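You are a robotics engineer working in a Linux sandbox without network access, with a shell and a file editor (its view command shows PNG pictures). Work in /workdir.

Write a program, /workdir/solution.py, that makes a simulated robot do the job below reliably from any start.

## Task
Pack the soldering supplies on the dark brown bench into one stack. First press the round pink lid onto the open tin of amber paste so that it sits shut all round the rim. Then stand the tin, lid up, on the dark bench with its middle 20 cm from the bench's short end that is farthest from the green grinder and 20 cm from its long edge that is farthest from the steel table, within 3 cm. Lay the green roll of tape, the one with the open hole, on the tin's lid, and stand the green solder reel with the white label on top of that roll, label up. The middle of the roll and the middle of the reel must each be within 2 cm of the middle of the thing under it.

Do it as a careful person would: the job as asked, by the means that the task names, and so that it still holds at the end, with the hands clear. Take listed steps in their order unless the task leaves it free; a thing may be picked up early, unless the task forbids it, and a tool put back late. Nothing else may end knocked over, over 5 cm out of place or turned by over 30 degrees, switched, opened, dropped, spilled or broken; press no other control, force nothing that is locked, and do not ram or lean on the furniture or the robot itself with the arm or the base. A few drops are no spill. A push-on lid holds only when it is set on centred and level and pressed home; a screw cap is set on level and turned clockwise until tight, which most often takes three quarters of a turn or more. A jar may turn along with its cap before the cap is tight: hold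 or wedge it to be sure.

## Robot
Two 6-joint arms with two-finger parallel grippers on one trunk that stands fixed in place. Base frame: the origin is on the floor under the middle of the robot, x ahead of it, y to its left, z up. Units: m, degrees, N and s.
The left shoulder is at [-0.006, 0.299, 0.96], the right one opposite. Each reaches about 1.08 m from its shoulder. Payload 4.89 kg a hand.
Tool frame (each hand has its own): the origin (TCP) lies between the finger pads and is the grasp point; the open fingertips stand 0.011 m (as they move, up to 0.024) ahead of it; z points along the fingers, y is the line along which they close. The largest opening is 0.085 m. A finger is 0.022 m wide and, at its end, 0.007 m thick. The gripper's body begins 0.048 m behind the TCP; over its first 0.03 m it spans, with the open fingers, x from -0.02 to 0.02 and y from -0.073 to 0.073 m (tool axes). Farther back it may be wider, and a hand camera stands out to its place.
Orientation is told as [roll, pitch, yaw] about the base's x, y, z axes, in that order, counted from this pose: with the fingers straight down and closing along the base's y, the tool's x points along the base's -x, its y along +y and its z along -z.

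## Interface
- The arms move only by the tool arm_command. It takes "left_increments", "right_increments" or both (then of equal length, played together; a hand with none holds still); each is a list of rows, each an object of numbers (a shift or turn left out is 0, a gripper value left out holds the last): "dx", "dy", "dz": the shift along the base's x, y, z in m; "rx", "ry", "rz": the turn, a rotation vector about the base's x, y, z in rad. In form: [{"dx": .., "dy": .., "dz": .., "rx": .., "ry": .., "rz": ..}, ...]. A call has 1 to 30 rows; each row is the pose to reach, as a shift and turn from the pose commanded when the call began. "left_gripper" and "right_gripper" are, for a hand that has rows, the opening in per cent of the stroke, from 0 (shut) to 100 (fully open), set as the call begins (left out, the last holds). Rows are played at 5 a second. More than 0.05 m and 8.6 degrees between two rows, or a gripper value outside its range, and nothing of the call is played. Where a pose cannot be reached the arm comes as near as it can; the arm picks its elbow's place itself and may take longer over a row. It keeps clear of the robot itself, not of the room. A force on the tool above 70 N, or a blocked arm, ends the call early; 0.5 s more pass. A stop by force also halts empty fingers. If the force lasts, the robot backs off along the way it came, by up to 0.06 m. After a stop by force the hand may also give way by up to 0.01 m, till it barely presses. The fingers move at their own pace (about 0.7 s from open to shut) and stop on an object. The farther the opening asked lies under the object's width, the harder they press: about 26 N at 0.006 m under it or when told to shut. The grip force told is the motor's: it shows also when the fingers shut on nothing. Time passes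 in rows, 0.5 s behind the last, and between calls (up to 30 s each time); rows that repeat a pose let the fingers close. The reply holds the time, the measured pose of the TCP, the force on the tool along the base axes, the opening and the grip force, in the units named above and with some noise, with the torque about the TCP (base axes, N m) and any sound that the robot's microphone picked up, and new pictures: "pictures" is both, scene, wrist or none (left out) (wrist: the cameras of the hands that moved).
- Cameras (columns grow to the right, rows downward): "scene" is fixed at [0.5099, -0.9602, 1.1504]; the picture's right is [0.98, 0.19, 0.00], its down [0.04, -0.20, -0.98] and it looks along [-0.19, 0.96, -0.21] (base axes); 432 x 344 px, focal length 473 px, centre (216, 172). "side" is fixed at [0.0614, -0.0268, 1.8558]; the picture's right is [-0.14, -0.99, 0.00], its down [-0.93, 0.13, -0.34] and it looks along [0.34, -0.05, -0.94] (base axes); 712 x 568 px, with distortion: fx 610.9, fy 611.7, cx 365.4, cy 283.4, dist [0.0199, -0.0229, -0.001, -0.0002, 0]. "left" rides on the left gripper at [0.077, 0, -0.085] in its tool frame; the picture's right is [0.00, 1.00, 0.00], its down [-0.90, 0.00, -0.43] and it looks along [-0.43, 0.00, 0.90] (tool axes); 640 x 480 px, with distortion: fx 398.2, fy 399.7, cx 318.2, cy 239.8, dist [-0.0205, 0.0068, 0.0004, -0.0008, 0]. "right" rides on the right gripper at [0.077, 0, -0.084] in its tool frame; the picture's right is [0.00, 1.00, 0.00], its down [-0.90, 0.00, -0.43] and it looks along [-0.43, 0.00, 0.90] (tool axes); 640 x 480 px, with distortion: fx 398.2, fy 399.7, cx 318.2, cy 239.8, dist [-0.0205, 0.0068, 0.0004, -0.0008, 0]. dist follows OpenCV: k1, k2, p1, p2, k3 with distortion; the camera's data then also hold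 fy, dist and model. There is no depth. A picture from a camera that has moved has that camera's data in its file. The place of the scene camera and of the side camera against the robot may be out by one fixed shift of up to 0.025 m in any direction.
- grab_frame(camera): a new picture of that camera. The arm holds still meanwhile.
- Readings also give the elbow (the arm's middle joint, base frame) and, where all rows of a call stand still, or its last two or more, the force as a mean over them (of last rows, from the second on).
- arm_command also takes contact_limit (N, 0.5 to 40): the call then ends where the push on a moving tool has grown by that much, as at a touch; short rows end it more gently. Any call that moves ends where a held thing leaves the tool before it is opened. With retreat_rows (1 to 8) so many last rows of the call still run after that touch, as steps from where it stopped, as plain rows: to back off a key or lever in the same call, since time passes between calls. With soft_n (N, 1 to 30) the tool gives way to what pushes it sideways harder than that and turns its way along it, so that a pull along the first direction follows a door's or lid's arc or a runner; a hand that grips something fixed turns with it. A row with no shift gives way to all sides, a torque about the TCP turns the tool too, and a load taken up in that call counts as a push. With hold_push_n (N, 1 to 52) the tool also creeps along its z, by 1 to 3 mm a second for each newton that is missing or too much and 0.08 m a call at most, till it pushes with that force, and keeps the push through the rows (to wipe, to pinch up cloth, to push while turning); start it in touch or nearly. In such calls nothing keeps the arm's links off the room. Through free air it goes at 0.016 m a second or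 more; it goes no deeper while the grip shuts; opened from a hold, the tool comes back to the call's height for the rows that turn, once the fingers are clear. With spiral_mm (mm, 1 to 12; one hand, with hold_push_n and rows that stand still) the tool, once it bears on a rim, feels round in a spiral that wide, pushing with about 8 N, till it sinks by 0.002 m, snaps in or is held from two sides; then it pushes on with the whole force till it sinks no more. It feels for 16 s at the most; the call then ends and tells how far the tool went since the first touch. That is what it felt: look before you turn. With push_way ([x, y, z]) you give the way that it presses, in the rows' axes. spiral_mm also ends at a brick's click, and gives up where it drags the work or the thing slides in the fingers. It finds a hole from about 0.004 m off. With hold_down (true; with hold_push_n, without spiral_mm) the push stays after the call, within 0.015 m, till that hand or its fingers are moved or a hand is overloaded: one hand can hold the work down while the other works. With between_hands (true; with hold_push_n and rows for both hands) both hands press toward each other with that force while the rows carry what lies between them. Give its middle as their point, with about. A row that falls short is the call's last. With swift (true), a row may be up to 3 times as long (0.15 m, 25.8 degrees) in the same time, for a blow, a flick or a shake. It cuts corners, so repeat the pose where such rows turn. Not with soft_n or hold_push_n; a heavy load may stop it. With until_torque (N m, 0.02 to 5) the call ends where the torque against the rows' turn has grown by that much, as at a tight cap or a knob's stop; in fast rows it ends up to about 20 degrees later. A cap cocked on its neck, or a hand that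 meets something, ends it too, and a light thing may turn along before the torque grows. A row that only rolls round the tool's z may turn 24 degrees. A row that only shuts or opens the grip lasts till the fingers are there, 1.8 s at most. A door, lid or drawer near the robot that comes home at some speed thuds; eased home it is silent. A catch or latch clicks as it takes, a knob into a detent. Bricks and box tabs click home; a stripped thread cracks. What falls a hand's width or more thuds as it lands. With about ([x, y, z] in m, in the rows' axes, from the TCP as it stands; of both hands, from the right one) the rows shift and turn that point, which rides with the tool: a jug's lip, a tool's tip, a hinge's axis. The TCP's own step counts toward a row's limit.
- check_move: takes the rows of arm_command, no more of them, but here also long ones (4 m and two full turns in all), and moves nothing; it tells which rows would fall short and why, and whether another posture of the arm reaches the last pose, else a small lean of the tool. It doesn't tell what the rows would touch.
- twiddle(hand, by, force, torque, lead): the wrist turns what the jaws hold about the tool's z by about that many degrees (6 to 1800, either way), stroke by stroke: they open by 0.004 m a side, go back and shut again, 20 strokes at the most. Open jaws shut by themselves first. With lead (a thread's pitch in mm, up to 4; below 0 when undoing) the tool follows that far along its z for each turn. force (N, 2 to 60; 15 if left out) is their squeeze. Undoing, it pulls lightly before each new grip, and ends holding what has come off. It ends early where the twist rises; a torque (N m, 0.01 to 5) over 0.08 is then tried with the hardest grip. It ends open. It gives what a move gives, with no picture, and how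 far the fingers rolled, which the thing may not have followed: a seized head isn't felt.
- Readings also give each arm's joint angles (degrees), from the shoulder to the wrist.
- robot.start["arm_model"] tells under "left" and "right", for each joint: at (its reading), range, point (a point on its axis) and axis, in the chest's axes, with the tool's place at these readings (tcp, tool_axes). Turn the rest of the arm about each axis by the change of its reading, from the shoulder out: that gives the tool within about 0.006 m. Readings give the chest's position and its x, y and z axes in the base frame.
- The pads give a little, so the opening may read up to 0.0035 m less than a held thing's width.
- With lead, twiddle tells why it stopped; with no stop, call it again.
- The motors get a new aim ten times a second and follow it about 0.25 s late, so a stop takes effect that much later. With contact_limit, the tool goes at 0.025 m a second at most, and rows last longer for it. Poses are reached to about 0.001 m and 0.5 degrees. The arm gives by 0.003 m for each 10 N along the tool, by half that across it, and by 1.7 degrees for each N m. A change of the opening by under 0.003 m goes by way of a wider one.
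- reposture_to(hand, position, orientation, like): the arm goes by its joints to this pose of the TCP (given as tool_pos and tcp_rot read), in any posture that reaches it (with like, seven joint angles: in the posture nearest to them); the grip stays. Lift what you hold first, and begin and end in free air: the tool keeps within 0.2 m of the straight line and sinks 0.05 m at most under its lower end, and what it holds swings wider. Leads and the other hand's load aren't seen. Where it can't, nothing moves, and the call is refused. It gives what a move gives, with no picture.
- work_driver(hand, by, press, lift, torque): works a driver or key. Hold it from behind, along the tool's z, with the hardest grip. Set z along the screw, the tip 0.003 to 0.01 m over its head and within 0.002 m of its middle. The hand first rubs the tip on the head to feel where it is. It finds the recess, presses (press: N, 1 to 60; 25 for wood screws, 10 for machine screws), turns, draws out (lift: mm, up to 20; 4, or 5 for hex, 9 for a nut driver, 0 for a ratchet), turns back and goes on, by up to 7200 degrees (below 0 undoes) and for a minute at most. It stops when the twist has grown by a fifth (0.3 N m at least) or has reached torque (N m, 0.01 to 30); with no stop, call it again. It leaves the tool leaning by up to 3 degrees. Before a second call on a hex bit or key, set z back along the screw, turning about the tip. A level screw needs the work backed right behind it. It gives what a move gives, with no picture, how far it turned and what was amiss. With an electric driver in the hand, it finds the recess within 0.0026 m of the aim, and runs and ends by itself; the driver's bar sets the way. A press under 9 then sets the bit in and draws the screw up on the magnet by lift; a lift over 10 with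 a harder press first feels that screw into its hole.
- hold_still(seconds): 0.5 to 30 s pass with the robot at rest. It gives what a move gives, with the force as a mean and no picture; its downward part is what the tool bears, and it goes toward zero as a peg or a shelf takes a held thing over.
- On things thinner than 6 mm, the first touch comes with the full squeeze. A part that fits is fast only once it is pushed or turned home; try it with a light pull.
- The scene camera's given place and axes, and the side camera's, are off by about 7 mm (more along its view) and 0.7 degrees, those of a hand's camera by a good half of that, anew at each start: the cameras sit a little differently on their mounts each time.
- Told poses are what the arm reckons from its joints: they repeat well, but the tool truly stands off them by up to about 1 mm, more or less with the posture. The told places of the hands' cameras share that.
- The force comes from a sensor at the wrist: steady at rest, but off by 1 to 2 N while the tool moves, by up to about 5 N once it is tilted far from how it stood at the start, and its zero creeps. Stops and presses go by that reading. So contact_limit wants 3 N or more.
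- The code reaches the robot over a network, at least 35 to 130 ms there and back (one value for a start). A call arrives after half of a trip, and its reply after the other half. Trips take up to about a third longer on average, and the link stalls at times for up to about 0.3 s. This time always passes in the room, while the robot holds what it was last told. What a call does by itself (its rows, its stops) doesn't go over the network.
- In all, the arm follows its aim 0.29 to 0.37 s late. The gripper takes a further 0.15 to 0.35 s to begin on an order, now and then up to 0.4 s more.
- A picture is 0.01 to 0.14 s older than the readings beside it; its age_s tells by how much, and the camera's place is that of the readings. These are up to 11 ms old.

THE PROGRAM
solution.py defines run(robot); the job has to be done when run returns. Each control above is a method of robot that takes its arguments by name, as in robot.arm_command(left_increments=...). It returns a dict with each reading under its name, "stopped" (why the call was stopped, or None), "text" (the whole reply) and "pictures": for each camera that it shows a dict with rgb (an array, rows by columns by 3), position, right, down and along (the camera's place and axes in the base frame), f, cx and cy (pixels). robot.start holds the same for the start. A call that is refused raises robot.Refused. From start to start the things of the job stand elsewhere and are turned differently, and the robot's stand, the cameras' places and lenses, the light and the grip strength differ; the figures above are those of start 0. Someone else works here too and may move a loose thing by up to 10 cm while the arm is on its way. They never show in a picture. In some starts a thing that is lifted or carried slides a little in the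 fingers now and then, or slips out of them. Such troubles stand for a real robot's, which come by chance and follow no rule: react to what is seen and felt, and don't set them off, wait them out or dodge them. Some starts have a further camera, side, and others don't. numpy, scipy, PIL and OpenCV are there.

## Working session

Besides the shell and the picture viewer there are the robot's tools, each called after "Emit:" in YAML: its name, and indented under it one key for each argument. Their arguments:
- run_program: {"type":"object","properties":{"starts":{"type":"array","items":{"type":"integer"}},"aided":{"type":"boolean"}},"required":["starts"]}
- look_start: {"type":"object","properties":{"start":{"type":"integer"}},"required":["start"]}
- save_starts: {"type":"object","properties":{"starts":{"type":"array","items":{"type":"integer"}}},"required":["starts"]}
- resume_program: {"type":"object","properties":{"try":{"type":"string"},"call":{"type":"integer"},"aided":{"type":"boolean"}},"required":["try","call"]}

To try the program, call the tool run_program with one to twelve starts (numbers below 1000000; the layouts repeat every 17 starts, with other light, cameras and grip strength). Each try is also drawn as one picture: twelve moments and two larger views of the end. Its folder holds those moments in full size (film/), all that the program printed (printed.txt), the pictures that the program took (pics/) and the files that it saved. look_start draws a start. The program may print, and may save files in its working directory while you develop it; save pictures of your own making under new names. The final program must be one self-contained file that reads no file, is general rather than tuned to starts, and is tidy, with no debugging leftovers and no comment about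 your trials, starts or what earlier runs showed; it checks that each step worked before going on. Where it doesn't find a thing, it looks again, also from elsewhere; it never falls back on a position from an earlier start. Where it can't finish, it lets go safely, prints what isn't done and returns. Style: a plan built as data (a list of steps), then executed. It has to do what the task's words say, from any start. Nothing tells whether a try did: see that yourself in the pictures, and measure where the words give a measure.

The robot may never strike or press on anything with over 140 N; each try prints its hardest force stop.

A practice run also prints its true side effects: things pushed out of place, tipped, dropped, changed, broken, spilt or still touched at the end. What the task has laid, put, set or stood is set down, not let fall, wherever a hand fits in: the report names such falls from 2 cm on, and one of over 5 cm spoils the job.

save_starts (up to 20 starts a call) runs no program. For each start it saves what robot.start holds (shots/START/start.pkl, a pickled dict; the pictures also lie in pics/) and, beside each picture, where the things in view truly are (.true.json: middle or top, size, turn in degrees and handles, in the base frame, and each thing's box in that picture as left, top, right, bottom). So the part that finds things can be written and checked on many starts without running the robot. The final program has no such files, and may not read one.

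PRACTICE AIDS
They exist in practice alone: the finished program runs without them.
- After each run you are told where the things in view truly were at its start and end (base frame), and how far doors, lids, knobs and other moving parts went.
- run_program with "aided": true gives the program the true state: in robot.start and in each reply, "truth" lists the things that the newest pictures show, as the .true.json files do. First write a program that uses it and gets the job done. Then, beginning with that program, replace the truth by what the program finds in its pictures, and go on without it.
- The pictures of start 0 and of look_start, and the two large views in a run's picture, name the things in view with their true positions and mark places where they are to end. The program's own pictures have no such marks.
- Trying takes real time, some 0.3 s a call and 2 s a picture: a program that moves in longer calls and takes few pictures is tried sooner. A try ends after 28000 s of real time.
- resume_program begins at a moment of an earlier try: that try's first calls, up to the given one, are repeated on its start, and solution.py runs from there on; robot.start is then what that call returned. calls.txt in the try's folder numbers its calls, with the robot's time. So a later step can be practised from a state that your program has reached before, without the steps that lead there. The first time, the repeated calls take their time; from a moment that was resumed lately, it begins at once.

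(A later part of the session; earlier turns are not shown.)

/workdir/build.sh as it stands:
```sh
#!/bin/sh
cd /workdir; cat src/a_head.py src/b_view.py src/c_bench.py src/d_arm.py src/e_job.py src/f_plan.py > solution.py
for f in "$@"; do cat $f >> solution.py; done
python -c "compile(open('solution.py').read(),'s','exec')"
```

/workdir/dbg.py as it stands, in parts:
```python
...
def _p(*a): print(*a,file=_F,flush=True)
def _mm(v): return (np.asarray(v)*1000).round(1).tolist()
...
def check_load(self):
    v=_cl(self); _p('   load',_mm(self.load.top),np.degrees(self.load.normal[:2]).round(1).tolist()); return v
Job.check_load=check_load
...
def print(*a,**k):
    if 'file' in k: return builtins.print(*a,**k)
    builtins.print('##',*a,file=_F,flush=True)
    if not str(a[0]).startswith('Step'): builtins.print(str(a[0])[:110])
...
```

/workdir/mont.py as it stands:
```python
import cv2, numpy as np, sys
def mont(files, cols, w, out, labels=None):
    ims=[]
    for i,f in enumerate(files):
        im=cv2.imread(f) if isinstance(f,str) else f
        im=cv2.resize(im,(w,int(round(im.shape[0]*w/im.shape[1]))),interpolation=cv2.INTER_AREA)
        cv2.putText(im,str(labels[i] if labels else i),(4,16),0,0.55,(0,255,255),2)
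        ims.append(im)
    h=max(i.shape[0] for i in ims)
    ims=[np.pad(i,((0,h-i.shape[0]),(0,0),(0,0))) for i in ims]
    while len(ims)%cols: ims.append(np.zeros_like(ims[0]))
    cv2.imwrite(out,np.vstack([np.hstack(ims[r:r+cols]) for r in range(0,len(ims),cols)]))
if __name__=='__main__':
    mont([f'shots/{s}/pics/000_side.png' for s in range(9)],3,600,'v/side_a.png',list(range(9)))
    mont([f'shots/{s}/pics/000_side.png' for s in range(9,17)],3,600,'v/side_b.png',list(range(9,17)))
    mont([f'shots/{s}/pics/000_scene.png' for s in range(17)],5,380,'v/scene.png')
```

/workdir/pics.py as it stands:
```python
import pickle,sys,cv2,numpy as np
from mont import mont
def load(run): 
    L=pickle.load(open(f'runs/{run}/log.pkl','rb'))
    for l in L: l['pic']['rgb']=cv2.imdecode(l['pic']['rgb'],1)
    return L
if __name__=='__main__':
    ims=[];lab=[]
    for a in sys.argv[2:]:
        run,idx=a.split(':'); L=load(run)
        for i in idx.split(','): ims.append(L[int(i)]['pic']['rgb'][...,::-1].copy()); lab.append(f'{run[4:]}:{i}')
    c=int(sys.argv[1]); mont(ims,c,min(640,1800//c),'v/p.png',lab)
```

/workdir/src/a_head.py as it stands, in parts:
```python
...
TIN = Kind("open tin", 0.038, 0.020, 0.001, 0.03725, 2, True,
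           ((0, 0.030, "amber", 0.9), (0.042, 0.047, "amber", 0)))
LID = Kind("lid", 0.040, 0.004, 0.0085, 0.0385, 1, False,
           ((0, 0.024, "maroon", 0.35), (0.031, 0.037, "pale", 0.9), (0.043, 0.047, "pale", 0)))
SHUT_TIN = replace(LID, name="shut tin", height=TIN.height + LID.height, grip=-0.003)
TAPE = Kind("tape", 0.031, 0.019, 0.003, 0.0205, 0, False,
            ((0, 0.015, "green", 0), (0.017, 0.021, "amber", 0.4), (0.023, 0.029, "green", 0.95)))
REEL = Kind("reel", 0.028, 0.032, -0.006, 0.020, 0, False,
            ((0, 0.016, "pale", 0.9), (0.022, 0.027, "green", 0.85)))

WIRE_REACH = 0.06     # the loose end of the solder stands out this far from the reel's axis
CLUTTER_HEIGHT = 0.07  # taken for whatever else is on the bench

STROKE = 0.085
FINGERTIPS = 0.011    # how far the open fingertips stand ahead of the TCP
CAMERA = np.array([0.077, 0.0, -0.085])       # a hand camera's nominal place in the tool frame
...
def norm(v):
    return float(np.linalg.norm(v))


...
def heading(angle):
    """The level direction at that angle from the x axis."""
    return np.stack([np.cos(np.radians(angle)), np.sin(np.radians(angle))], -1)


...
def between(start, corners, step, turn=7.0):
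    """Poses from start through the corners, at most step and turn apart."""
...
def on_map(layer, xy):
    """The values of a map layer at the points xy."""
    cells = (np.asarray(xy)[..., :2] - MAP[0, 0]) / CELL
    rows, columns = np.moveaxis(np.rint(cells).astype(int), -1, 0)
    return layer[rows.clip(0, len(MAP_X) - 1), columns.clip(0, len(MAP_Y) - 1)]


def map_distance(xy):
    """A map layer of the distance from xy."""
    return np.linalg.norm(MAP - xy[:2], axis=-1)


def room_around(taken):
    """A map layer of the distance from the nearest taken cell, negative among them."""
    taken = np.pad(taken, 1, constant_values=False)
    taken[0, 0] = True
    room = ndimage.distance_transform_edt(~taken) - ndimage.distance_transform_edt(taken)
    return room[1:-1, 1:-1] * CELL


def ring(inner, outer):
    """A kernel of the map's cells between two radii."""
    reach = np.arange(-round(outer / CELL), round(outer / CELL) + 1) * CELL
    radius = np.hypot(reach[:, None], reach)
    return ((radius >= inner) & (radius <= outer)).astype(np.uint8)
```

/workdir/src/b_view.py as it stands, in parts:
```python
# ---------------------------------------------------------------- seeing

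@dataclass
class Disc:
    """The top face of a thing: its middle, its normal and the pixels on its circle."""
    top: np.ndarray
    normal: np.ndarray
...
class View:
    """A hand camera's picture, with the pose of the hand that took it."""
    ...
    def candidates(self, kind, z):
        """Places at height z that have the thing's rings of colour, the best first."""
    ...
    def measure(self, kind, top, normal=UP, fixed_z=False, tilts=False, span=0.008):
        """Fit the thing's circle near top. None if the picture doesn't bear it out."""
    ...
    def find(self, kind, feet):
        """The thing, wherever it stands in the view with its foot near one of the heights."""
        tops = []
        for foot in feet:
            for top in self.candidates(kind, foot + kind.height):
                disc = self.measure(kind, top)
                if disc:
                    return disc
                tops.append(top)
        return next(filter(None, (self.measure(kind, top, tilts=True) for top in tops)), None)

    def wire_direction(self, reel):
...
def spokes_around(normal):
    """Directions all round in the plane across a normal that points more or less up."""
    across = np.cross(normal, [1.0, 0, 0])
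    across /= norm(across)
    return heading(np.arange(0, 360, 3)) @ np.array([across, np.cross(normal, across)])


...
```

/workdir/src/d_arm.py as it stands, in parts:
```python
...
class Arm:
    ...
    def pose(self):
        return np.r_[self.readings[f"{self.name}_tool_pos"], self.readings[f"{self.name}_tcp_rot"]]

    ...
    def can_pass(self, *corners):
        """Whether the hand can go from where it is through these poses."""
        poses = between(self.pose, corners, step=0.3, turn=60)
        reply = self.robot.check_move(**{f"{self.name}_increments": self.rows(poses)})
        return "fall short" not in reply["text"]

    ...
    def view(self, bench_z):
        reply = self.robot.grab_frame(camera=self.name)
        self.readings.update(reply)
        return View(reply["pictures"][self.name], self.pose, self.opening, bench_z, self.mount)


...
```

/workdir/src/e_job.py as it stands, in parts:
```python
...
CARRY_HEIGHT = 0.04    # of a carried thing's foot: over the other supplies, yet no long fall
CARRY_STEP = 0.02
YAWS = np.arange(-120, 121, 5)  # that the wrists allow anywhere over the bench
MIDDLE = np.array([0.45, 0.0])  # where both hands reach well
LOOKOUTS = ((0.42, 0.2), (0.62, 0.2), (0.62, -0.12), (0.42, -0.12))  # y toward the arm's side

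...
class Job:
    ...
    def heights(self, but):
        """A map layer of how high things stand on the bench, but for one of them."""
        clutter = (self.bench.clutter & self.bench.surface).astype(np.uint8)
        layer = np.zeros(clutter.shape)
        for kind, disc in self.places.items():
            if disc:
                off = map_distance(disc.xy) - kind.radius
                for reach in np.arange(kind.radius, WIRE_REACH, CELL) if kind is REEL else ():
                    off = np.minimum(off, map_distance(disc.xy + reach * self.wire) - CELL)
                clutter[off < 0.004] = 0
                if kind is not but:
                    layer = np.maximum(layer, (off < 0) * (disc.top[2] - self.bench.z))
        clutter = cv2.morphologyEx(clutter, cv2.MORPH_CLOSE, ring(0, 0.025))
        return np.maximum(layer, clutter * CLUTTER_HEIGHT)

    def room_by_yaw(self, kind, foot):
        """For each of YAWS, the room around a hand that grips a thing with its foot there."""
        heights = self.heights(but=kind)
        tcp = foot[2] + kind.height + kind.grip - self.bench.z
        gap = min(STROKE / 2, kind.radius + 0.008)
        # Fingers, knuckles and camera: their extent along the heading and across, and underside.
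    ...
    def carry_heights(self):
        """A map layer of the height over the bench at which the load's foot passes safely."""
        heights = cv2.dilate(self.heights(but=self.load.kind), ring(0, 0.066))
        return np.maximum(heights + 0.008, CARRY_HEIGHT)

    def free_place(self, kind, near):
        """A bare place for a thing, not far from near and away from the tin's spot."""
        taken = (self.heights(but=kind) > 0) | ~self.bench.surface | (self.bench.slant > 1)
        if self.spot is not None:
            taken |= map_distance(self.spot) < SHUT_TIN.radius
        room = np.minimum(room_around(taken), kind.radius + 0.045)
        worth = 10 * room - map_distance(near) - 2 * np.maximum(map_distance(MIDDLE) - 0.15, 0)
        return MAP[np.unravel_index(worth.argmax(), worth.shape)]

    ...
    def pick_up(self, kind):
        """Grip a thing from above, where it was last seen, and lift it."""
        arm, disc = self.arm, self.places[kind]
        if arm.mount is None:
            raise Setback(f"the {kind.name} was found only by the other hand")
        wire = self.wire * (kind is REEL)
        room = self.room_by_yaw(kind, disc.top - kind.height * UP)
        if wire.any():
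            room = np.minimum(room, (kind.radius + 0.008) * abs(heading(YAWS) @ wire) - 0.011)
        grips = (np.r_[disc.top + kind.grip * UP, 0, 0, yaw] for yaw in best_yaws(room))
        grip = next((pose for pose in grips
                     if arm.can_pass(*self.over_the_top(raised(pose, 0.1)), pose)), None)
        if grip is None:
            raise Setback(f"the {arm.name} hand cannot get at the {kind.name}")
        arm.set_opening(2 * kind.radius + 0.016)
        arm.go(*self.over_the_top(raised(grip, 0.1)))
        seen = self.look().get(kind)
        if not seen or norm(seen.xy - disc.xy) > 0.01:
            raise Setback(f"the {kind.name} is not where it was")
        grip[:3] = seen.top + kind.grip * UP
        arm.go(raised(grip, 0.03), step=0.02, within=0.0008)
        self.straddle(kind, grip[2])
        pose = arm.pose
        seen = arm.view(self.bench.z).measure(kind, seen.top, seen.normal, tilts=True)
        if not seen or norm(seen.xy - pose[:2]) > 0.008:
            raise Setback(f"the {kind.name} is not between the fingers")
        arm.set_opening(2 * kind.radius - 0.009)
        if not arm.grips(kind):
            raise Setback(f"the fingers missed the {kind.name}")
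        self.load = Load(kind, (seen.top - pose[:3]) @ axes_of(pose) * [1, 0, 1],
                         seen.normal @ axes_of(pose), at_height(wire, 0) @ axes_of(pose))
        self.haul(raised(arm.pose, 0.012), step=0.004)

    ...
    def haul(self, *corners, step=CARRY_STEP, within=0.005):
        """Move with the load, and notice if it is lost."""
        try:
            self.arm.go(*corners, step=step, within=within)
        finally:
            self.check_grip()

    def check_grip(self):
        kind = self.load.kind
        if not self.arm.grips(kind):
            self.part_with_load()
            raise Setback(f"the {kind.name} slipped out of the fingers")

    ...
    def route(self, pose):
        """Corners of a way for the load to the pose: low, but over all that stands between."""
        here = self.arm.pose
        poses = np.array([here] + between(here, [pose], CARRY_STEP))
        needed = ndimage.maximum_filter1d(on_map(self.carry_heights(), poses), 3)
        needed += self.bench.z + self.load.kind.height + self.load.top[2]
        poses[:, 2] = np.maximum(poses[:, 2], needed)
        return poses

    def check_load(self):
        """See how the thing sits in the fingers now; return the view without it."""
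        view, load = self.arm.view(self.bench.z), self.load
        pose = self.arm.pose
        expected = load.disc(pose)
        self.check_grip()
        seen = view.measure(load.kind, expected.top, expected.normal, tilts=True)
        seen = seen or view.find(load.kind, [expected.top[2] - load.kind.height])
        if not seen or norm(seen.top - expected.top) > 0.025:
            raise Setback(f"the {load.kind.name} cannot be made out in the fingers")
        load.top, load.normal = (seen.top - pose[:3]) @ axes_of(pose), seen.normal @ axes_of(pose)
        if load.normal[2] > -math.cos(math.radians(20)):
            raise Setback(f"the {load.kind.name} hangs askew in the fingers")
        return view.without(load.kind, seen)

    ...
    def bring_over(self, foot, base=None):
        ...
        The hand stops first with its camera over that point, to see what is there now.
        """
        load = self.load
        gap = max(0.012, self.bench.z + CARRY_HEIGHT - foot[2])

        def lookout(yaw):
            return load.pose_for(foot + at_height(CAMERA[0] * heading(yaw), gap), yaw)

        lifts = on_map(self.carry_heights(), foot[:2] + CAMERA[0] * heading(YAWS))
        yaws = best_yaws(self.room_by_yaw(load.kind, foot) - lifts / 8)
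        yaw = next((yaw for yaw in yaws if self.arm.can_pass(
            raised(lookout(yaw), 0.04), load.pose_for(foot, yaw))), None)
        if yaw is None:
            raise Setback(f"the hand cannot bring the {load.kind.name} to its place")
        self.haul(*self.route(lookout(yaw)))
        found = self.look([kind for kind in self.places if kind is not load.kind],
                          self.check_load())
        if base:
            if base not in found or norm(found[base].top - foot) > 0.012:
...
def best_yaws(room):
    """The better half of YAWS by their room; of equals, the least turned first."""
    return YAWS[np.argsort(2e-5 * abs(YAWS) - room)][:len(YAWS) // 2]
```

View /workdir/v/p.png

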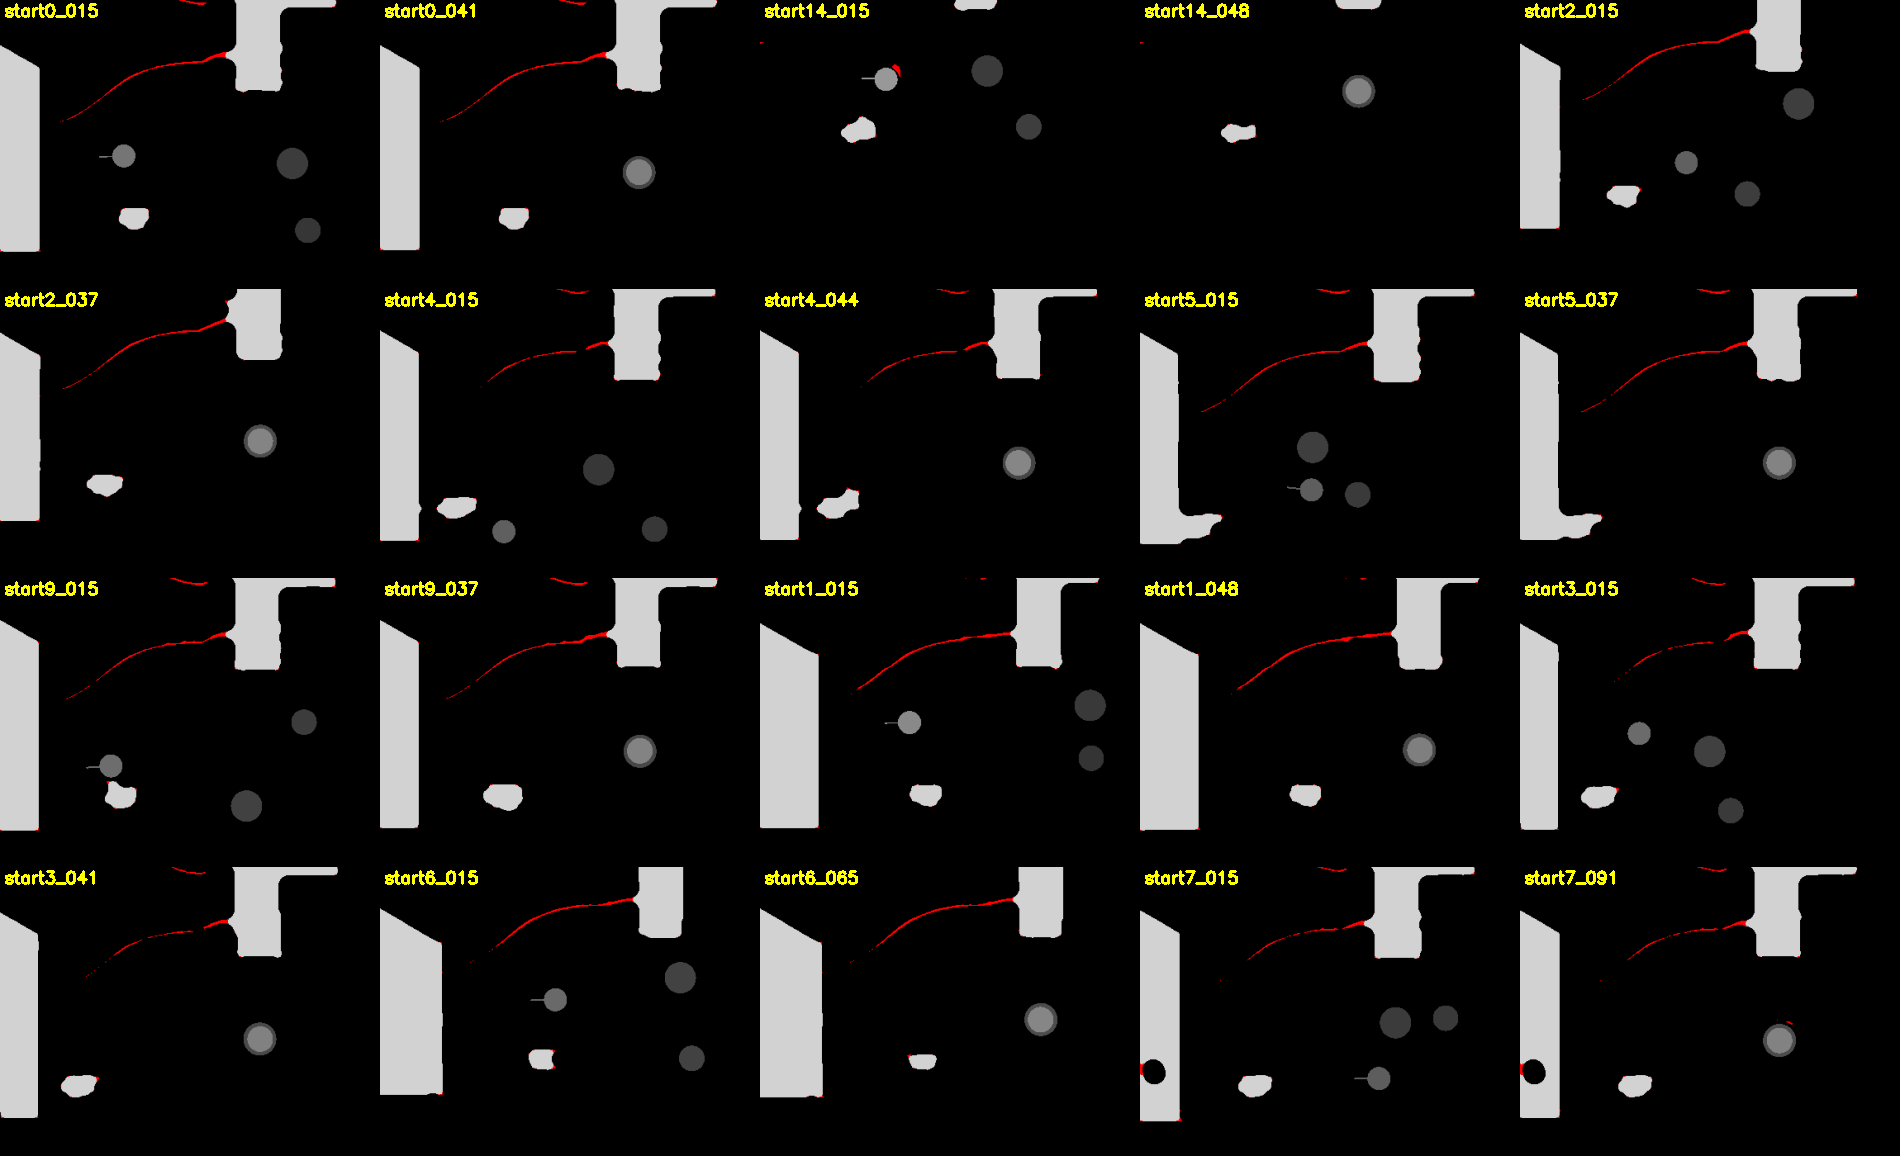

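```bash
cd /workdir && cp -r src old/src_v1 && python - <<'E'
import re
def sub(f,a,b):
    s=open(f).read(); assert s.count(a)==1,(f,a,s.count(a)); open(f,'w').write(s.replace(a,b))
sub('src/a_head.py','''WIRE_REACH = 0.06     # the loose end of the solder stands out this far from the reel's axis
CLUTTER_HEIGHT = 0.07  # taken for whatever else is on the bench
''','''WIRE_REACH = 0.06      # the loose end of the solder stands out this far from the reel's axis
CLUTTER_HEIGHT = 0.07  # taken for whatever else is on the bench,
CORD_HEIGHT = 0.03     # unless it is as thin as a cord
''')
sub('src/b_view.py','''        tops = []
        for foot in feet:
            for top in self.candidates(kind, foot + kind.height):
                disc = self.measure(kind, top)
                if disc:
                    return disc
                tops.append(top)
        return next(filter(None, (self.measure(kind, top, tilts=True) for top in tops)), None)
''','''        fits = []
        for foot in feet:
            for top in self.candidates(kind, foot + kind.height):
                level = self.measure(kind, top)
                if level and len(level.pixels) > 0.85 * len(SPOKES):
                    return level
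                fits += filter(None, (level, self.measure(kind, top, tilts=True)))
        # A leaning fit has more freedom, so it has to do clearly better than a level one.
        return max(fits, key=lambda disc: len(disc.pixels) * (0.8 if disc.tilt else 1),
                   default=None)

    def follow(self, kind, disc):
        """The thing, however it leans, if it is about where the disc is."""
        seen = self.measure(kind, disc.top, disc.normal, tilts=True)
        seen = seen or self.find(kind, [disc.top[2] - kind.height])
        return seen if seen and norm(seen.top - disc.top) < 0.025 else None
''')
sub('src/b_view.py','''heading(np.arange(0, 360, 3)) @''','''heading(SPOKES) @''')
sub('src/b_view.py','''# ---------------------------------------------------------------- seeing

''','''# ---------------------------------------------------------------- seeing

SPOKES = np.arange(0, 360, 3)  # the angles at which a circle is traced


''')
sub('src/e_job.py','''        clutter = cv2.morphologyEx(clutter, cv2.MORPH_CLOSE, ring(0, 0.025))
        return np.maximum(layer, clutter * CLUTTER_HEIGHT)
''','''        clutter = cv2.morphologyEx(clutter, cv2.MORPH_CLOSE, ring(0, 0.025))
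        bulk = cv2.morphologyEx(clutter, cv2.MORPH_OPEN, ring(0, 0.008))
        return np.maximum.reduce([layer, clutter * CORD_HEIGHT, bulk * CLUTTER_HEIGHT])

    def bare_room(self, but):
        """A map layer of the distance from all that is not known to be bare bench."""
        return room_around((self.heights(but) > 0) | ~self.bench.surface | (self.bench.slant > 1))
''')
sub('src/e_job.py','''        taken = (self.heights(but=kind) > 0) | ~self.bench.surface | (self.bench.slant > 1)
        if self.spot is not None:
            taken |= map_distance(self.spot) < SHUT_TIN.radius
        room = np.minimum(room_around(taken), kind.radius + 0.045)
''','''        room = np.minimum(self.bare_room(but=kind), kind.radius + 0.045)
        if self.spot is not None:
            room = np.minimum(room, map_distance(self.spot) - SHUT_TIN.radius)
''')
sub('src/e_job.py','''        grips = (np.r_[disc.top''','''        room -= 0.1 * abs(heading(YAWS + 90) @ disc.normal[:2])  # close across a lean, not along it
        grips = (np.r_[disc.top''')
sub('src/e_job.py','''        seen = arm.view(self.bench.z).measure(kind, seen.top, seen.normal, tilts=True)
''','''        seen = arm.view(self.bench.z).follow(kind, seen)
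''')
sub('src/e_job.py','''        expected = load.disc(pose)
        self.check_grip()
        seen = view.measure(load.kind, expected.top, expected.normal, tilts=True)
        seen = seen or view.find(load.kind, [expected.top[2] - load.kind.height])
        if not seen or norm(seen.top - expected.top) > 0.025:
''','''        self.check_grip()
        seen = view.follow(load.kind, load.disc(pose))
        if not seen:
''')
sub('src/e_job.py','''        """Corners of a way for the load to the pose: low, but over all that stands between."""
        here = self.arm.pose
        poses = np.array([here] + between(here, [pose], CARRY_STEP))
''','''        """Poses that take the load to the pose: low, round other things or else over them."""
        here = self.arm.pose
        crowding = 1 + 200 * np.maximum(LOAD_ROOM - self.bare_room(but=self.load.kind), 0)

        def cost(corner):
            return sum(norm((end - corner)[:2]) * on_map(crowding, np.linspace(corner, end)).mean()
                       for end in (here, pose))

        halfway = (here + pose) / 2
        corners = sorted(halfway + DETOURS, key=cost)[:5]
        corner = next((corner for corner in corners if self.arm.can_pass(corner, pose)), halfway)
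        poses = np.array([here] + between(here, [corner, pose], CARRY_STEP))
''')
sub('src/e_job.py','''ring(0, 0.066))''','''ring(0, LOAD_ROOM))''')
sub('src/e_job.py','''CARRY_STEP = 0.02
''','''CARRY_STEP = 0.02
LOAD_ROOM = 0.066      # the radius that a load needs, with the fingers round it
DETOURS = 0.04 * np.array([(x, y, 0, 0, 0, 0) for x in range(-4, 5) for y in range(-4, 5)])
''')
sub('src/e_job.py','''        lifts = on_map(self.carry_heights(), foot[:2] + CAMERA[0] * heading(YAWS))
        yaws = best_yaws(self.room_by_yaw(load.kind, foot) - lifts / 8)
''','''        stops = foot[:2] + CAMERA[0] * heading(YAWS)
        effort = np.linalg.norm(stops - self.arm.pose[:2], axis=1) / 30
        effort += on_map(self.carry_heights(), stops) / 8
        yaws = best_yaws(self.room_by_yaw(load.kind, foot) - effort)
''')
E
cat > t8.py <<'E'
import sys,time,pics,numpy as np
exec(open('old/src_v1/a_head.py').read()+open('old/src_v1/b_view.py').read()); OV=View; OK=dict(TIN=TIN,LID=LID,TAPE=TAPE,REEL=REEL)
import types
N=types.ModuleType('n'); sys.modules['n']=N; exec(open('src/a_head.py').read()+open('src/b_view.py').read(),N.__dict__)
from multiprocessing import Pool
def f(a):
    run,i=a; l=L[run][i]; out=[]
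    vo=OV(l['pic'],l['pose'],l['opening'],l['z'],l['mount']); vn=N.View(l['pic'],l['pose'],l['opening'],l['z'],l['mount'])
    feet=l['z']+np.array((0,0.024,0.043)); to=tn=0
    for k in OK:
        t=time.process_time(); a=vo.find(OK[k],feet); to+=time.process_time()-t; t=time.process_time(); b=vn.find(getattr(N,k),feet); tn+=time.process_time()-t
        d=lambda x: x and ((x.top*1000).round(0).tolist(),round(x.tilt),len(x.pixels))
        if (a is None)!=(b is None) or a and (norm(a.top-b.top)>0.002 or abs(a.tilt-b.tilt)>2): out.append(f'{run}:{i} {k} {d(a)} -> {d(b)}')
    return out,to,tn
L={r:pics.load(r) for r in sys.argv[1:]}
cv2.setNumThreads(1)
with Pool(4) as p: R=p.map(f,[(r,i) for r in L for i in range(len(L[r]))])
for o,_,_ in R:
    for x in o: print(x)
print(len(R),np.mean([r[1] for r in R]),np.mean([r[2] for r in R]),np.max([r[2] for r in R]))
E
nproc; time python t8.py 013_start0 013_start14 013_start2 014_start6 014_start7 014_start1
```

```text
2
013_start2:22 LID ([564.0, -120.0, 851.0], 44, 39) -> ([547.0, -148.0, 894.0], 9, 62)
014_start6:18 LID ([496.0, -243.0, 822.0], 0, 57) -> ([500.0, -247.0, 861.0], 23, 120)
014_start6:19 LID ([499.0, -246.0, 855.0], 0, 59) -> ([499.0, -246.0, 858.0], 21, 116)
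014_start6:20 LID ([503.0, -248.0, 839.0], 4, 59) -> ([500.0, -247.0, 857.0], 25, 86)
014_start6:37 LID ([606.0, -303.0, 903.0], 15, 54) -> ([626.0, -319.0, 904.0], 11, 57)
014_start6:44 LID ([534.0, -207.0, 879.0], 15, 46) -> ([528.0, -201.0, 892.0], 9, 53)
014_start6:67 REEL ([495.0, -201.0, 921.0], 0, 76) -> ([516.0, -201.0, 883.0], 29, 120)
014_start6:69 REEL ([509.0, -201.0, 917.0], 0, 79) -> ([516.0, -201.0, 883.0], 29, 120)
014_start6:70 REEL ([495.0, -201.0, 921.0], 0, 75) -> ([516.0, -201.0, 883.0], 29, 120)
014_start6:72 REEL ([510.0, -201.0, 917.0], 0, 81) -> ([517.0, -201.0, 883.0], 29, 120)
014_start6:73 REEL ([495.0, -201.0, 921.0], 0, 75) -> ([516.0, -201.0, 883.0], 29, 120)
014_start6:74 REEL ([492.0, -193.0, 918.0], 0, 70) -> ([515.0, -201.0, 883.0], 29, 120)
014_start6:76 REEL ([505.0, -199.0, 918.0], 0, 86) -> ([516.0, -201.0, 883.0], 29, 120)
014_start6:77 REEL ([495.0, -201.0, 921.0], 0, 74) -> ([516.0, -201.0, 883.0], 29, 120)
014_start6:79 REEL ([509.0, -201.0, 917.0], 0, 80) -> ([516.0, -201.0, 884.0], 29, 120)
014_start6:80 REEL ([495.0, -201.0, 921.0], 0, 75) -> ([516.0, -201.0, 883.0], 29, 120)
014_start6:81 REEL ([492.0, -193.0, 919.0], 0, 71) -> ([515.0, -201.0, 883.0], 29, 120)
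014_start6:83 REEL ([505.0, -199.0, 918.0], 0, 80) -> ([516.0, -201.0, 883.0], 29, 120)
014_start6:84 REEL ([496.0, -201.0, 921.0], 0, 74) -> ([516.0, -201.0, 883.0], 29, 120)
014_start6:86 REEL ([510.0, -201.0, 917.0], 0, 79) -> ([517.0, -201.0, 883.0], 29, 120)
014_start6:87 REEL ([495.0, -201.0, 921.0], 0, 78) -> ([516.0, -202.0, 883.0], 29, 120)
014_start6:89 REEL ([509.0, -201.0, 917.0], 0, 79) -> ([516.0, -201.0, 883.0], 29, 120)
014_start6:90 REEL ([495.0, -201.0, 921.0], 0, 75) -> ([516.0, -201.0, 883.0], 29, 120)
014_start6:92 REEL ([510.0, -201.0, 917.0], 0, 78) -> ([516.0, -201.0, 883.0], 29, 120)
014_start6:93 REEL ([495.0, -201.0, 921.0], 0, 77) -> ([516.0, -201.0, 883.0], 29, 120)
014_start6:94 REEL ([492.0, -193.0, 919.0], 0, 71) -> ([515.0, -200.0, 883.0], 29, 120)
014_start7:17 LID ([403.0, -116.0, 861.0], 0, 64) -> ([403.0, -116.0, 862.0], 26, 120)
014_start7:18 LID ([402.0, -115.0, 861.0], 0, 64) -> ([403.0, -115.0, 862.0], 25, 120)
014_start7:19 LID ([400.0, -114.0, 876.0], 0, 53) -> ([403.0, -116.0, 860.0], 25, 120)
014_start7:20 LID ([404.0, -117.0, 858.0], 0, 72) -> ([403.0, -118.0, 860.0], 20, 119)
014_start7:21 LID ([402.0, -115.0, 861.0], 0, 63) -> ([403.0, -115.0, 862.0], 25, 120)
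014_start7:22 LID ([398.0, -111.0, 813.0], 0, 44) -> ([403.0, -115.0, 860.0], 25, 120)
014_start7:23 LID ([403.0, -117.0, 853.0], 0, 57) -> ([402.0, -116.0, 859.0], 23, 119)
014_start7:25 LID ([529.0, -166.0, 842.0], 28, 38) -> ([512.0, -173.0, 883.0], 4, 44)
014_start7:35 LID ([379.0, -139.0, 845.0], 2, 50) -> ([377.0, -139.0, 854.0], 17, 79)
014_start7:61 REEL ([370.0, -162.0, 917.0], 0, 82) -> ([354.0, -164.0, 882.0], 31, 120)
014_start7:62 REEL ([374.0, -157.0, 919.0], 0, 77) -> ([354.0, -164.0, 882.0], 31, 120)
014_start7:63 REEL ([353.0, -151.0, 913.0], 0, 87) -> ([353.0, -164.0, 881.0], 31, 120)
014_start7:64 REEL ([375.0, -157.0, 919.0], 0, 76) -> ([354.0, -164.0, 882.0], 31, 120)
014_start7:65 REEL ([358.0, -163.0, 883.0], 0, 76) -> ([354.0, -164.0, 882.0], 31, 120)
014_start7:67 REEL ([356.0, -157.0, 867.0], 0, 62) -> ([350.0, -159.0, 881.0], 38, 120)
014_start7:76 LID ([308.0, 16.0, 821.0], 8, 38) -> ([354.0, -58.0, 892.0], 9, 57)
014_start7:90 REEL ([503.0, -156.0, 905.0], 28, 53) -> ([526.0, -156.0, 912.0], 19, 66)
014_start1:34 TAPE ([391.0, -196.0, 844.0], 0, 57) -> ([343.0, -201.0, 873.0], 33, 120)
420 1.148332568552382 1.3822489620738097 3.294352697000022
real	9m26.442s
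user	16m32.154s
sys	1m31.719s
```

```bash
cd /workdir && python pics.py 4 013_start2:22 014_start6:37,44 014_start7:25,35,76,90 014_start1:34; for x in 013_start2:22 014_start6:37 014_start6:44 014_start7:25 014_start7:35 014_start7:76 014_start7:90; do grep -A1 " pic ${x#*:} " runs/${x%:*}/trace.txt | cut -c1-220; done
```

```text
  pic 22 right [0.526, -0.15, 0.901, 0.4, -0.1, -0.4]
   load [-1.0, 0.4, -2.2] [-0.2, 0.3]
  pic 37 right [0.603, -0.301, 0.93, -0.1, 0.4, -44.8]
   load [-1.5, -0.3, 10.9] [0.4, -0.1]
  pic 44 right [0.526, -0.201, 0.901, 0.0, -0.4, 0.4]
   load [-0.1, -0.1, -1.9] [-0.0, -0.0]
  pic 25 right [0.511, -0.172, 0.897, 0.5, 4.7, -25.0]
## Setback: the lid cannot be made out in the fingers
  pic 35 right [0.378, -0.139, 0.864, -0.5, 0.1, -10.0]
    t 226.2 4 {'right_gripper': 83.52941176470588} [0.3776, -0.1388, 0.8643, -0.5, 0.0, -10.0] F [-1.0, -0.2, 2.7] w 0.0792 35.2  
  pic 76 right [0.366, -0.079, 0.901, -0.1, -0.6, 114.6]
   load [-0.9, 0.0, -0.9] [0.5, -0.1]
  pic 90 right [0.476, -0.149, 0.944, 0.1, 0.1, 0.0]
   load [0.1, -0.2, -5.8] [0.0, 0.2]
```

View /workdir/v/p.png

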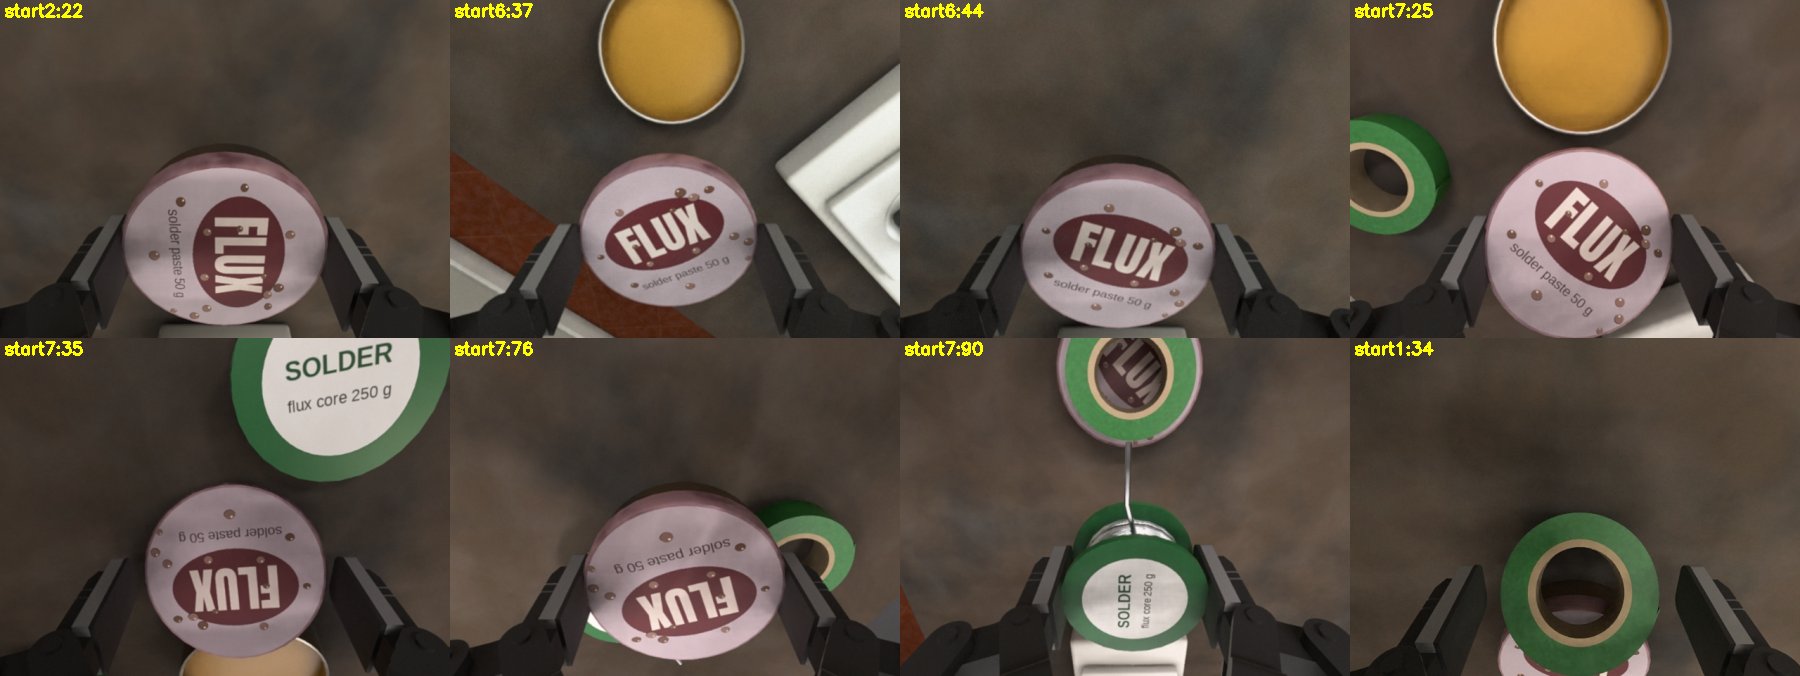

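```bash
cd /workdir && sed -i "s/_p('   load',_mm(self.load.top),np.degrees(self.load.normal\[:2\]).round(1).tolist()); return v/_p('   load',_mm(self.load.top),np.degrees(self.load.normal[:2]).round(1).tolist()); return v/" dbg.py && cat >> dbg.py <<'E'
_fo=View.follow
def follow(self,kind,disc):
    s=_fo(self,kind,disc); _p('   follow',kind.name,s and (len(s.pixels),round(s.tilt,1),_mm(s.top-disc.top))); return s
View.follow=follow
E
./build.sh dbg.py && echo built
```

```text
built
```

Emit:
run_program:
  starts: [24,25,27,28,29,30,32,33]
  aided: true

```text
start 24: the program ran to its end; ended at 222 s after 197 calls; force stops 0; side effects: none; picture: runs/015_start24/film.png
truly, at the start (base frame, m): flux tin middle [0.442, -0.14, 0.85], turned 46.0 degrees; side bench top [0.4, -0.02, 0.84], turned 90.0 degrees; insulating tape middle [0.453, -0.261, 0.849], turned 145.0 degrees; flux tin lid middle [0.3, 0.012, 0.842], turned 90.0 degrees; solder reel middle [0.307, -0.084, 0.856], turned 90.0 degrees; tape measure middle [0.3, 0.192, 0.873], turned 90.0 degrees; power supply plug middle [0.67, -0.15, 0.88], turned -180.0 degrees; power supply cord middle [0.587, 0.227, 0.852]
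truly, at the end (base frame, m): flux tin middle [0.4, -0.151, 0.85], turned 46.0 degrees; side bench top [0.4, -0.02, 0.84], turned 90.0 degrees; insulating tape middle [0.401, -0.15, 0.873], turned 90.0 degrees; flux tin lid middle [0.4, -0.151, 0.862], turned 125.0 degrees; solder reel middle [0.399, -0.161, 0.899], turned -95.0 degrees
The stack is done.

start 25: the program ran to its end; ended at 230 s after 187 calls; force stops 0; side effects: none; picture: runs/015_start25/film.png
truly, at the start (base frame, m): flux tin middle [0.391, -0.144, 0.85], turned 9.0 degrees; side bench top [0.4, -0.07, 0.84], turned 90.0 degrees; insulating tape middle [0.292, -0.22, 0.849], turned -31.0 degrees; flux tin lid middle [0.3, -0.071, 0.842], turned 90.0 degrees; solder reel middle [0.448, 0.031, 0.856], turned 90.0 degrees; power supply cord middle [0.587, 0.177, 0.852]; power supply plug middle [0.67, -0.2, 0.88], turned -180.0 degrees; tape measure middle [0.3, 0.109, 0.873], turned 90.0 degrees; soldering station plug middle [0.81, -0.2, 0.88], turned -180.0 degrees
truly, at the end (base frame, m): flux tin middle [0.398, -0.199, 0.85], turned 83.0 degrees; side bench top [0.4, -0.07, 0.84], turned 90.0 degrees; insulating tape middle [0.399, -0.199, 0.873], turned -151.0 degrees; flux tin lid middle [0.398, -0.199, 0.862], turned -76.0 degrees; solder reel middle [0.391, -0.185, 0.899], turned 120.0 degrees
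The stack is done.

start 27: the program ran to its end; ended at 226 s after 190 calls; force stops 0; side effects: none; picture: runs/015_start27/film.png
truly, at the start (base frame, m): flux tin middle [0.343, 0.027, 0.85], turned 34.0 degrees; side bench top [0.4, 0.03, 0.84], turned 90.0 degrees; insulating tape middle [0.337, -0.204, 0.849], turned 173.0 degrees; flux tin lid middle [0.3, 0.146, 0.842], turned 90.0 degrees; solder reel middle [0.374, 0.289, 0.856], turned 90.0 degrees; power supply cord middle [0.587, 0.277, 0.852]; power supply plug middle [0.67, -0.1, 0.88], turned -180.0 degrees; soldering station plug middle [0.81, -0.1, 0.88], turned 180.0 degrees; soldering station cord middle [0.802, 0.428, 0.854]; tape measure middle [0.3, 0.326, 0.873], turned 90.0 degrees
truly, at the end (base frame, m): flux tin middle [0.402, -0.099, 0.85], turned 134.0 degrees; side bench top [0.4, 0.03, 0.84], turned 90.0 degrees; insulating tape middle [0.402, -0.099, 0.873], turned 63.0 degrees; flux tin lid middle [0.402, -0.099, 0.862], turned -71.0 degrees; solder reel middle [0.395, -0.11, 0.899], turned -125.0 degrees
The stack is done.

start 28: the program ran to its end; ended at 245 s after 207 calls; force stops 0; side effects: none; picture: runs/015_start28/film.png
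truly, at the start (base frame, m): flux tin middle [0.402, -0.325, 0.85], turned -38.0 degrees; side bench top [0.4, -0.07, 0.84], turned 90.0 degrees; insulating tape middle [0.24, -0.167, 0.849], turned -88.0 degrees; flux tin lid middle [0.3, -0.006, 0.842], turned 90.0 degrees; solder reel middle [0.464, 0.091, 0.856], turned 90.0 degrees; power supply cord middle [0.587, 0.177, 0.852]; tape measure middle [0.3, 0.174, 0.873], turned 90.0 degrees; power supply plug middle [0.67, -0.2, 0.88], turned -180.0 degrees; soldering station plug middle [0.81, -0.2, 0.88], turned -180.0 degrees; soldering station cord middle [0.802, 0.328, 0.854]
truly, at the end (base frame, m): flux tin middle [0.401, -0.199, 0.85], turned -118.0 degrees; side bench top [0.4, -0.07, 0.84], turned 90.0 degrees; insulating tape middle [0.401, -0.198, 0.873], turned 158.0 degrees; flux tin lid middle [0.401, -0.199, 0.862], turned 107.0 degrees; solder reel middle [0.386, -0.204, 0.899], turned -160.0 degrees
Setback: the fingers met something on the way down to the tape
The stack is done.

start 29: the program ran to its end; ended at 235 s after 188 calls; force stops 0; side effects: none; picture: runs/015_start29/film.png
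truly, at the start (base frame, m): flux tin middle [0.429, -0.154, 0.85], turned 166.0 degrees; side bench top [0.4, -0.02, 0.84], turned 90.0 degrees; insulating tape middle [0.42, -0.279, 0.849], turned -101.0 degrees; flux tin lid middle [0.3, -0.025, 0.842], turned 90.0 degrees; solder reel middle [0.422, 0.172, 0.856], turned 90.0 degrees; power supply cord middle [0.587, 0.227, 0.852]; tape measure middle [0.3, 0.155, 0.873], turned 90.0 degrees; power supply plug middle [0.67, -0.15, 0.88], turned -180.0 degrees; soldering station plug middle [0.81, -0.15, 0.88], turned -180.0 degrees; soldering station cord middle [0.802, 0.378, 0.854]
truly, at the end (base frame, m): flux tin middle [0.4, -0.152, 0.85], turned 166.0 degrees; side bench top [0.4, -0.02, 0.84], turned 90.0 degrees; insulating tape middle [0.4, -0.152, 0.873], turned -172.0 degrees; flux tin lid middle [0.4, -0.152, 0.862], turned -165.0 degrees; solder reel middle [0.394, -0.162, 0.899], turned -120.0 degrees
The stack is done.

start 30: the program ran to its end; ended at 262 s after 212 calls; force stops 0; side effects: none; picture: runs/015_start30/film.png
truly, at the start (base frame, m): flux tin middle [0.434, -0.172, 0.85], turned 95.0 degrees; side bench top [0.45, 0.03, 0.84], turned 90.0 degrees; insulating tape middle [0.544, -0.175, 0.849], turned -115.0 degrees; flux tin lid middle [0.35, 0.015, 0.842], turned 90.0 degrees; solder reel middle [0.436, 0.165, 0.856], turned 90.0 degrees; power supply cord middle [0.637, 0.277, 0.852]; tape measure middle [0.35, 0.195, 0.873], turned 90.0 degrees; power supply plug middle [0.72, -0.1, 0.88], turned -180.0 degrees
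truly, at the end (base frame, m): flux tin middle [0.452, -0.098, 0.85], turned -5.0 degrees; side bench top [0.45, 0.03, 0.84], turned 90.0 degrees; insulating tape middle [0.452, -0.098, 0.873], turned -141.0 degrees; flux tin lid middle [0.452, -0.098, 0.862], turned 110.0 degrees; solder reel middle [0.445, -0.107, 0.899], turned -125.0 degrees
Setback: the fingers met something on the way down to the tape
The stack is done.

start 32: the program ran to its end; ended at 368 s after 346 calls; force stops 0; side effects: none; picture: runs/015_start32/film.png
truly, at the start (base frame, m): flux tin middle [0.459, 0.031, 0.85], turned 168.0 degrees; side bench top [0.45, 0.03, 0.84], turned 90.0 degrees; insulating tape middle [0.304, -0.143, 0.849], turned 42.0 degrees; flux tin lid middle [0.3, 0.18, 0.842], turned 90.0 degrees; solder reel middle [0.385, 0.148, 0.856], turned 90.0 degrees; power supply cord middle [0.637, 0.277, 0.852]; power supply plug middle [0.72, -0.1, 0.88], turned -180.0 degrees; tape measure middle [0.3, 0.36, 0.873], turned 90.0 degrees; soldering station plug middle [0.86, -0.1, 0.88], turned 180.0 degrees; soldering station cord middle [0.852, 0.428, 0.854]
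truly, at the end (base frame, m): flux tin middle [0.454, -0.1, 0.85], turned -117.0 degrees; side bench top [0.45, 0.03, 0.84], turned 90.0 degrees; insulating tape middle [0.454, -0.099, 0.873], turned -79.0 degrees; flux tin lid middle [0.454, -0.1, 0.862], turned -104.0 degrees; solder reel middle [0.429, 0.079, 0.856], turned 89.0 degrees
Setback: the shut tin slipped out of the fingers
Setback: the reel is not between the fingers
Setback: the fingers met something on the way down to the reel
Setback: the fingers met something on the way down to the reel
Setback: the fingers met something on the way down to the reel
Setback: the fingers met something on the way down to the reel
Setback: the fingers met something on the way down to the reel
Setback: the fingers met something on the way down to the reel
Setback: the fingers met something on the way down to the reel
Setback: the fingers met something on the way down to the reel
Setback: the fingers met something on the way down to the reel
Not done: stand the reel on the tape

start 33: the program ran to its end; ended at 237 s after 189 calls; force stops 0; side effects: none; picture: runs/015_start33/film.png
truly, at the start (base frame, m): flux tin middle [0.294, -0.139, 0.85], turned 167.0 degrees; side bench top [0.4, -0.02, 0.84], turned 90.0 degrees; insulating tape middle [0.453, 0.052, 0.849], turned -99.0 degrees; flux tin lid middle [0.3, 0.164, 0.842], turned 90.0 degrees; solder reel middle [0.404, 0.166, 0.856], turned 90.0 degrees; power supply plug middle [0.67, -0.15, 0.88], turned -180.0 degrees; power supply cord middle [0.587, 0.227, 0.852]; soldering station cord middle [0.802, 0.378, 0.854]; soldering station plug middle [0.81, -0.15, 0.88], turned 180.0 degrees; white pen cup top [0.982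, 0.462, 0.854], turned 90.0 degrees; tape measure middle [0.3, 0.344, 0.873], turned 90.0 degrees; clear sign lead middle [0.684, 0.671, 0.853]
truly, at the end (base frame, m): flux tin middle [0.401, -0.151, 0.85], turned -73.0 degrees; side bench top [0.4, -0.02, 0.84], turned 90.0 degrees; insulating tape middle [0.401, -0.152, 0.873], turned -39.0 degrees; flux tin lid middle [0.401, -0.151, 0.862], turned -125.0 degrees; solder reel middle [0.396, -0.162, 0.899], turned -115.0 degrees
The stack is done.
```

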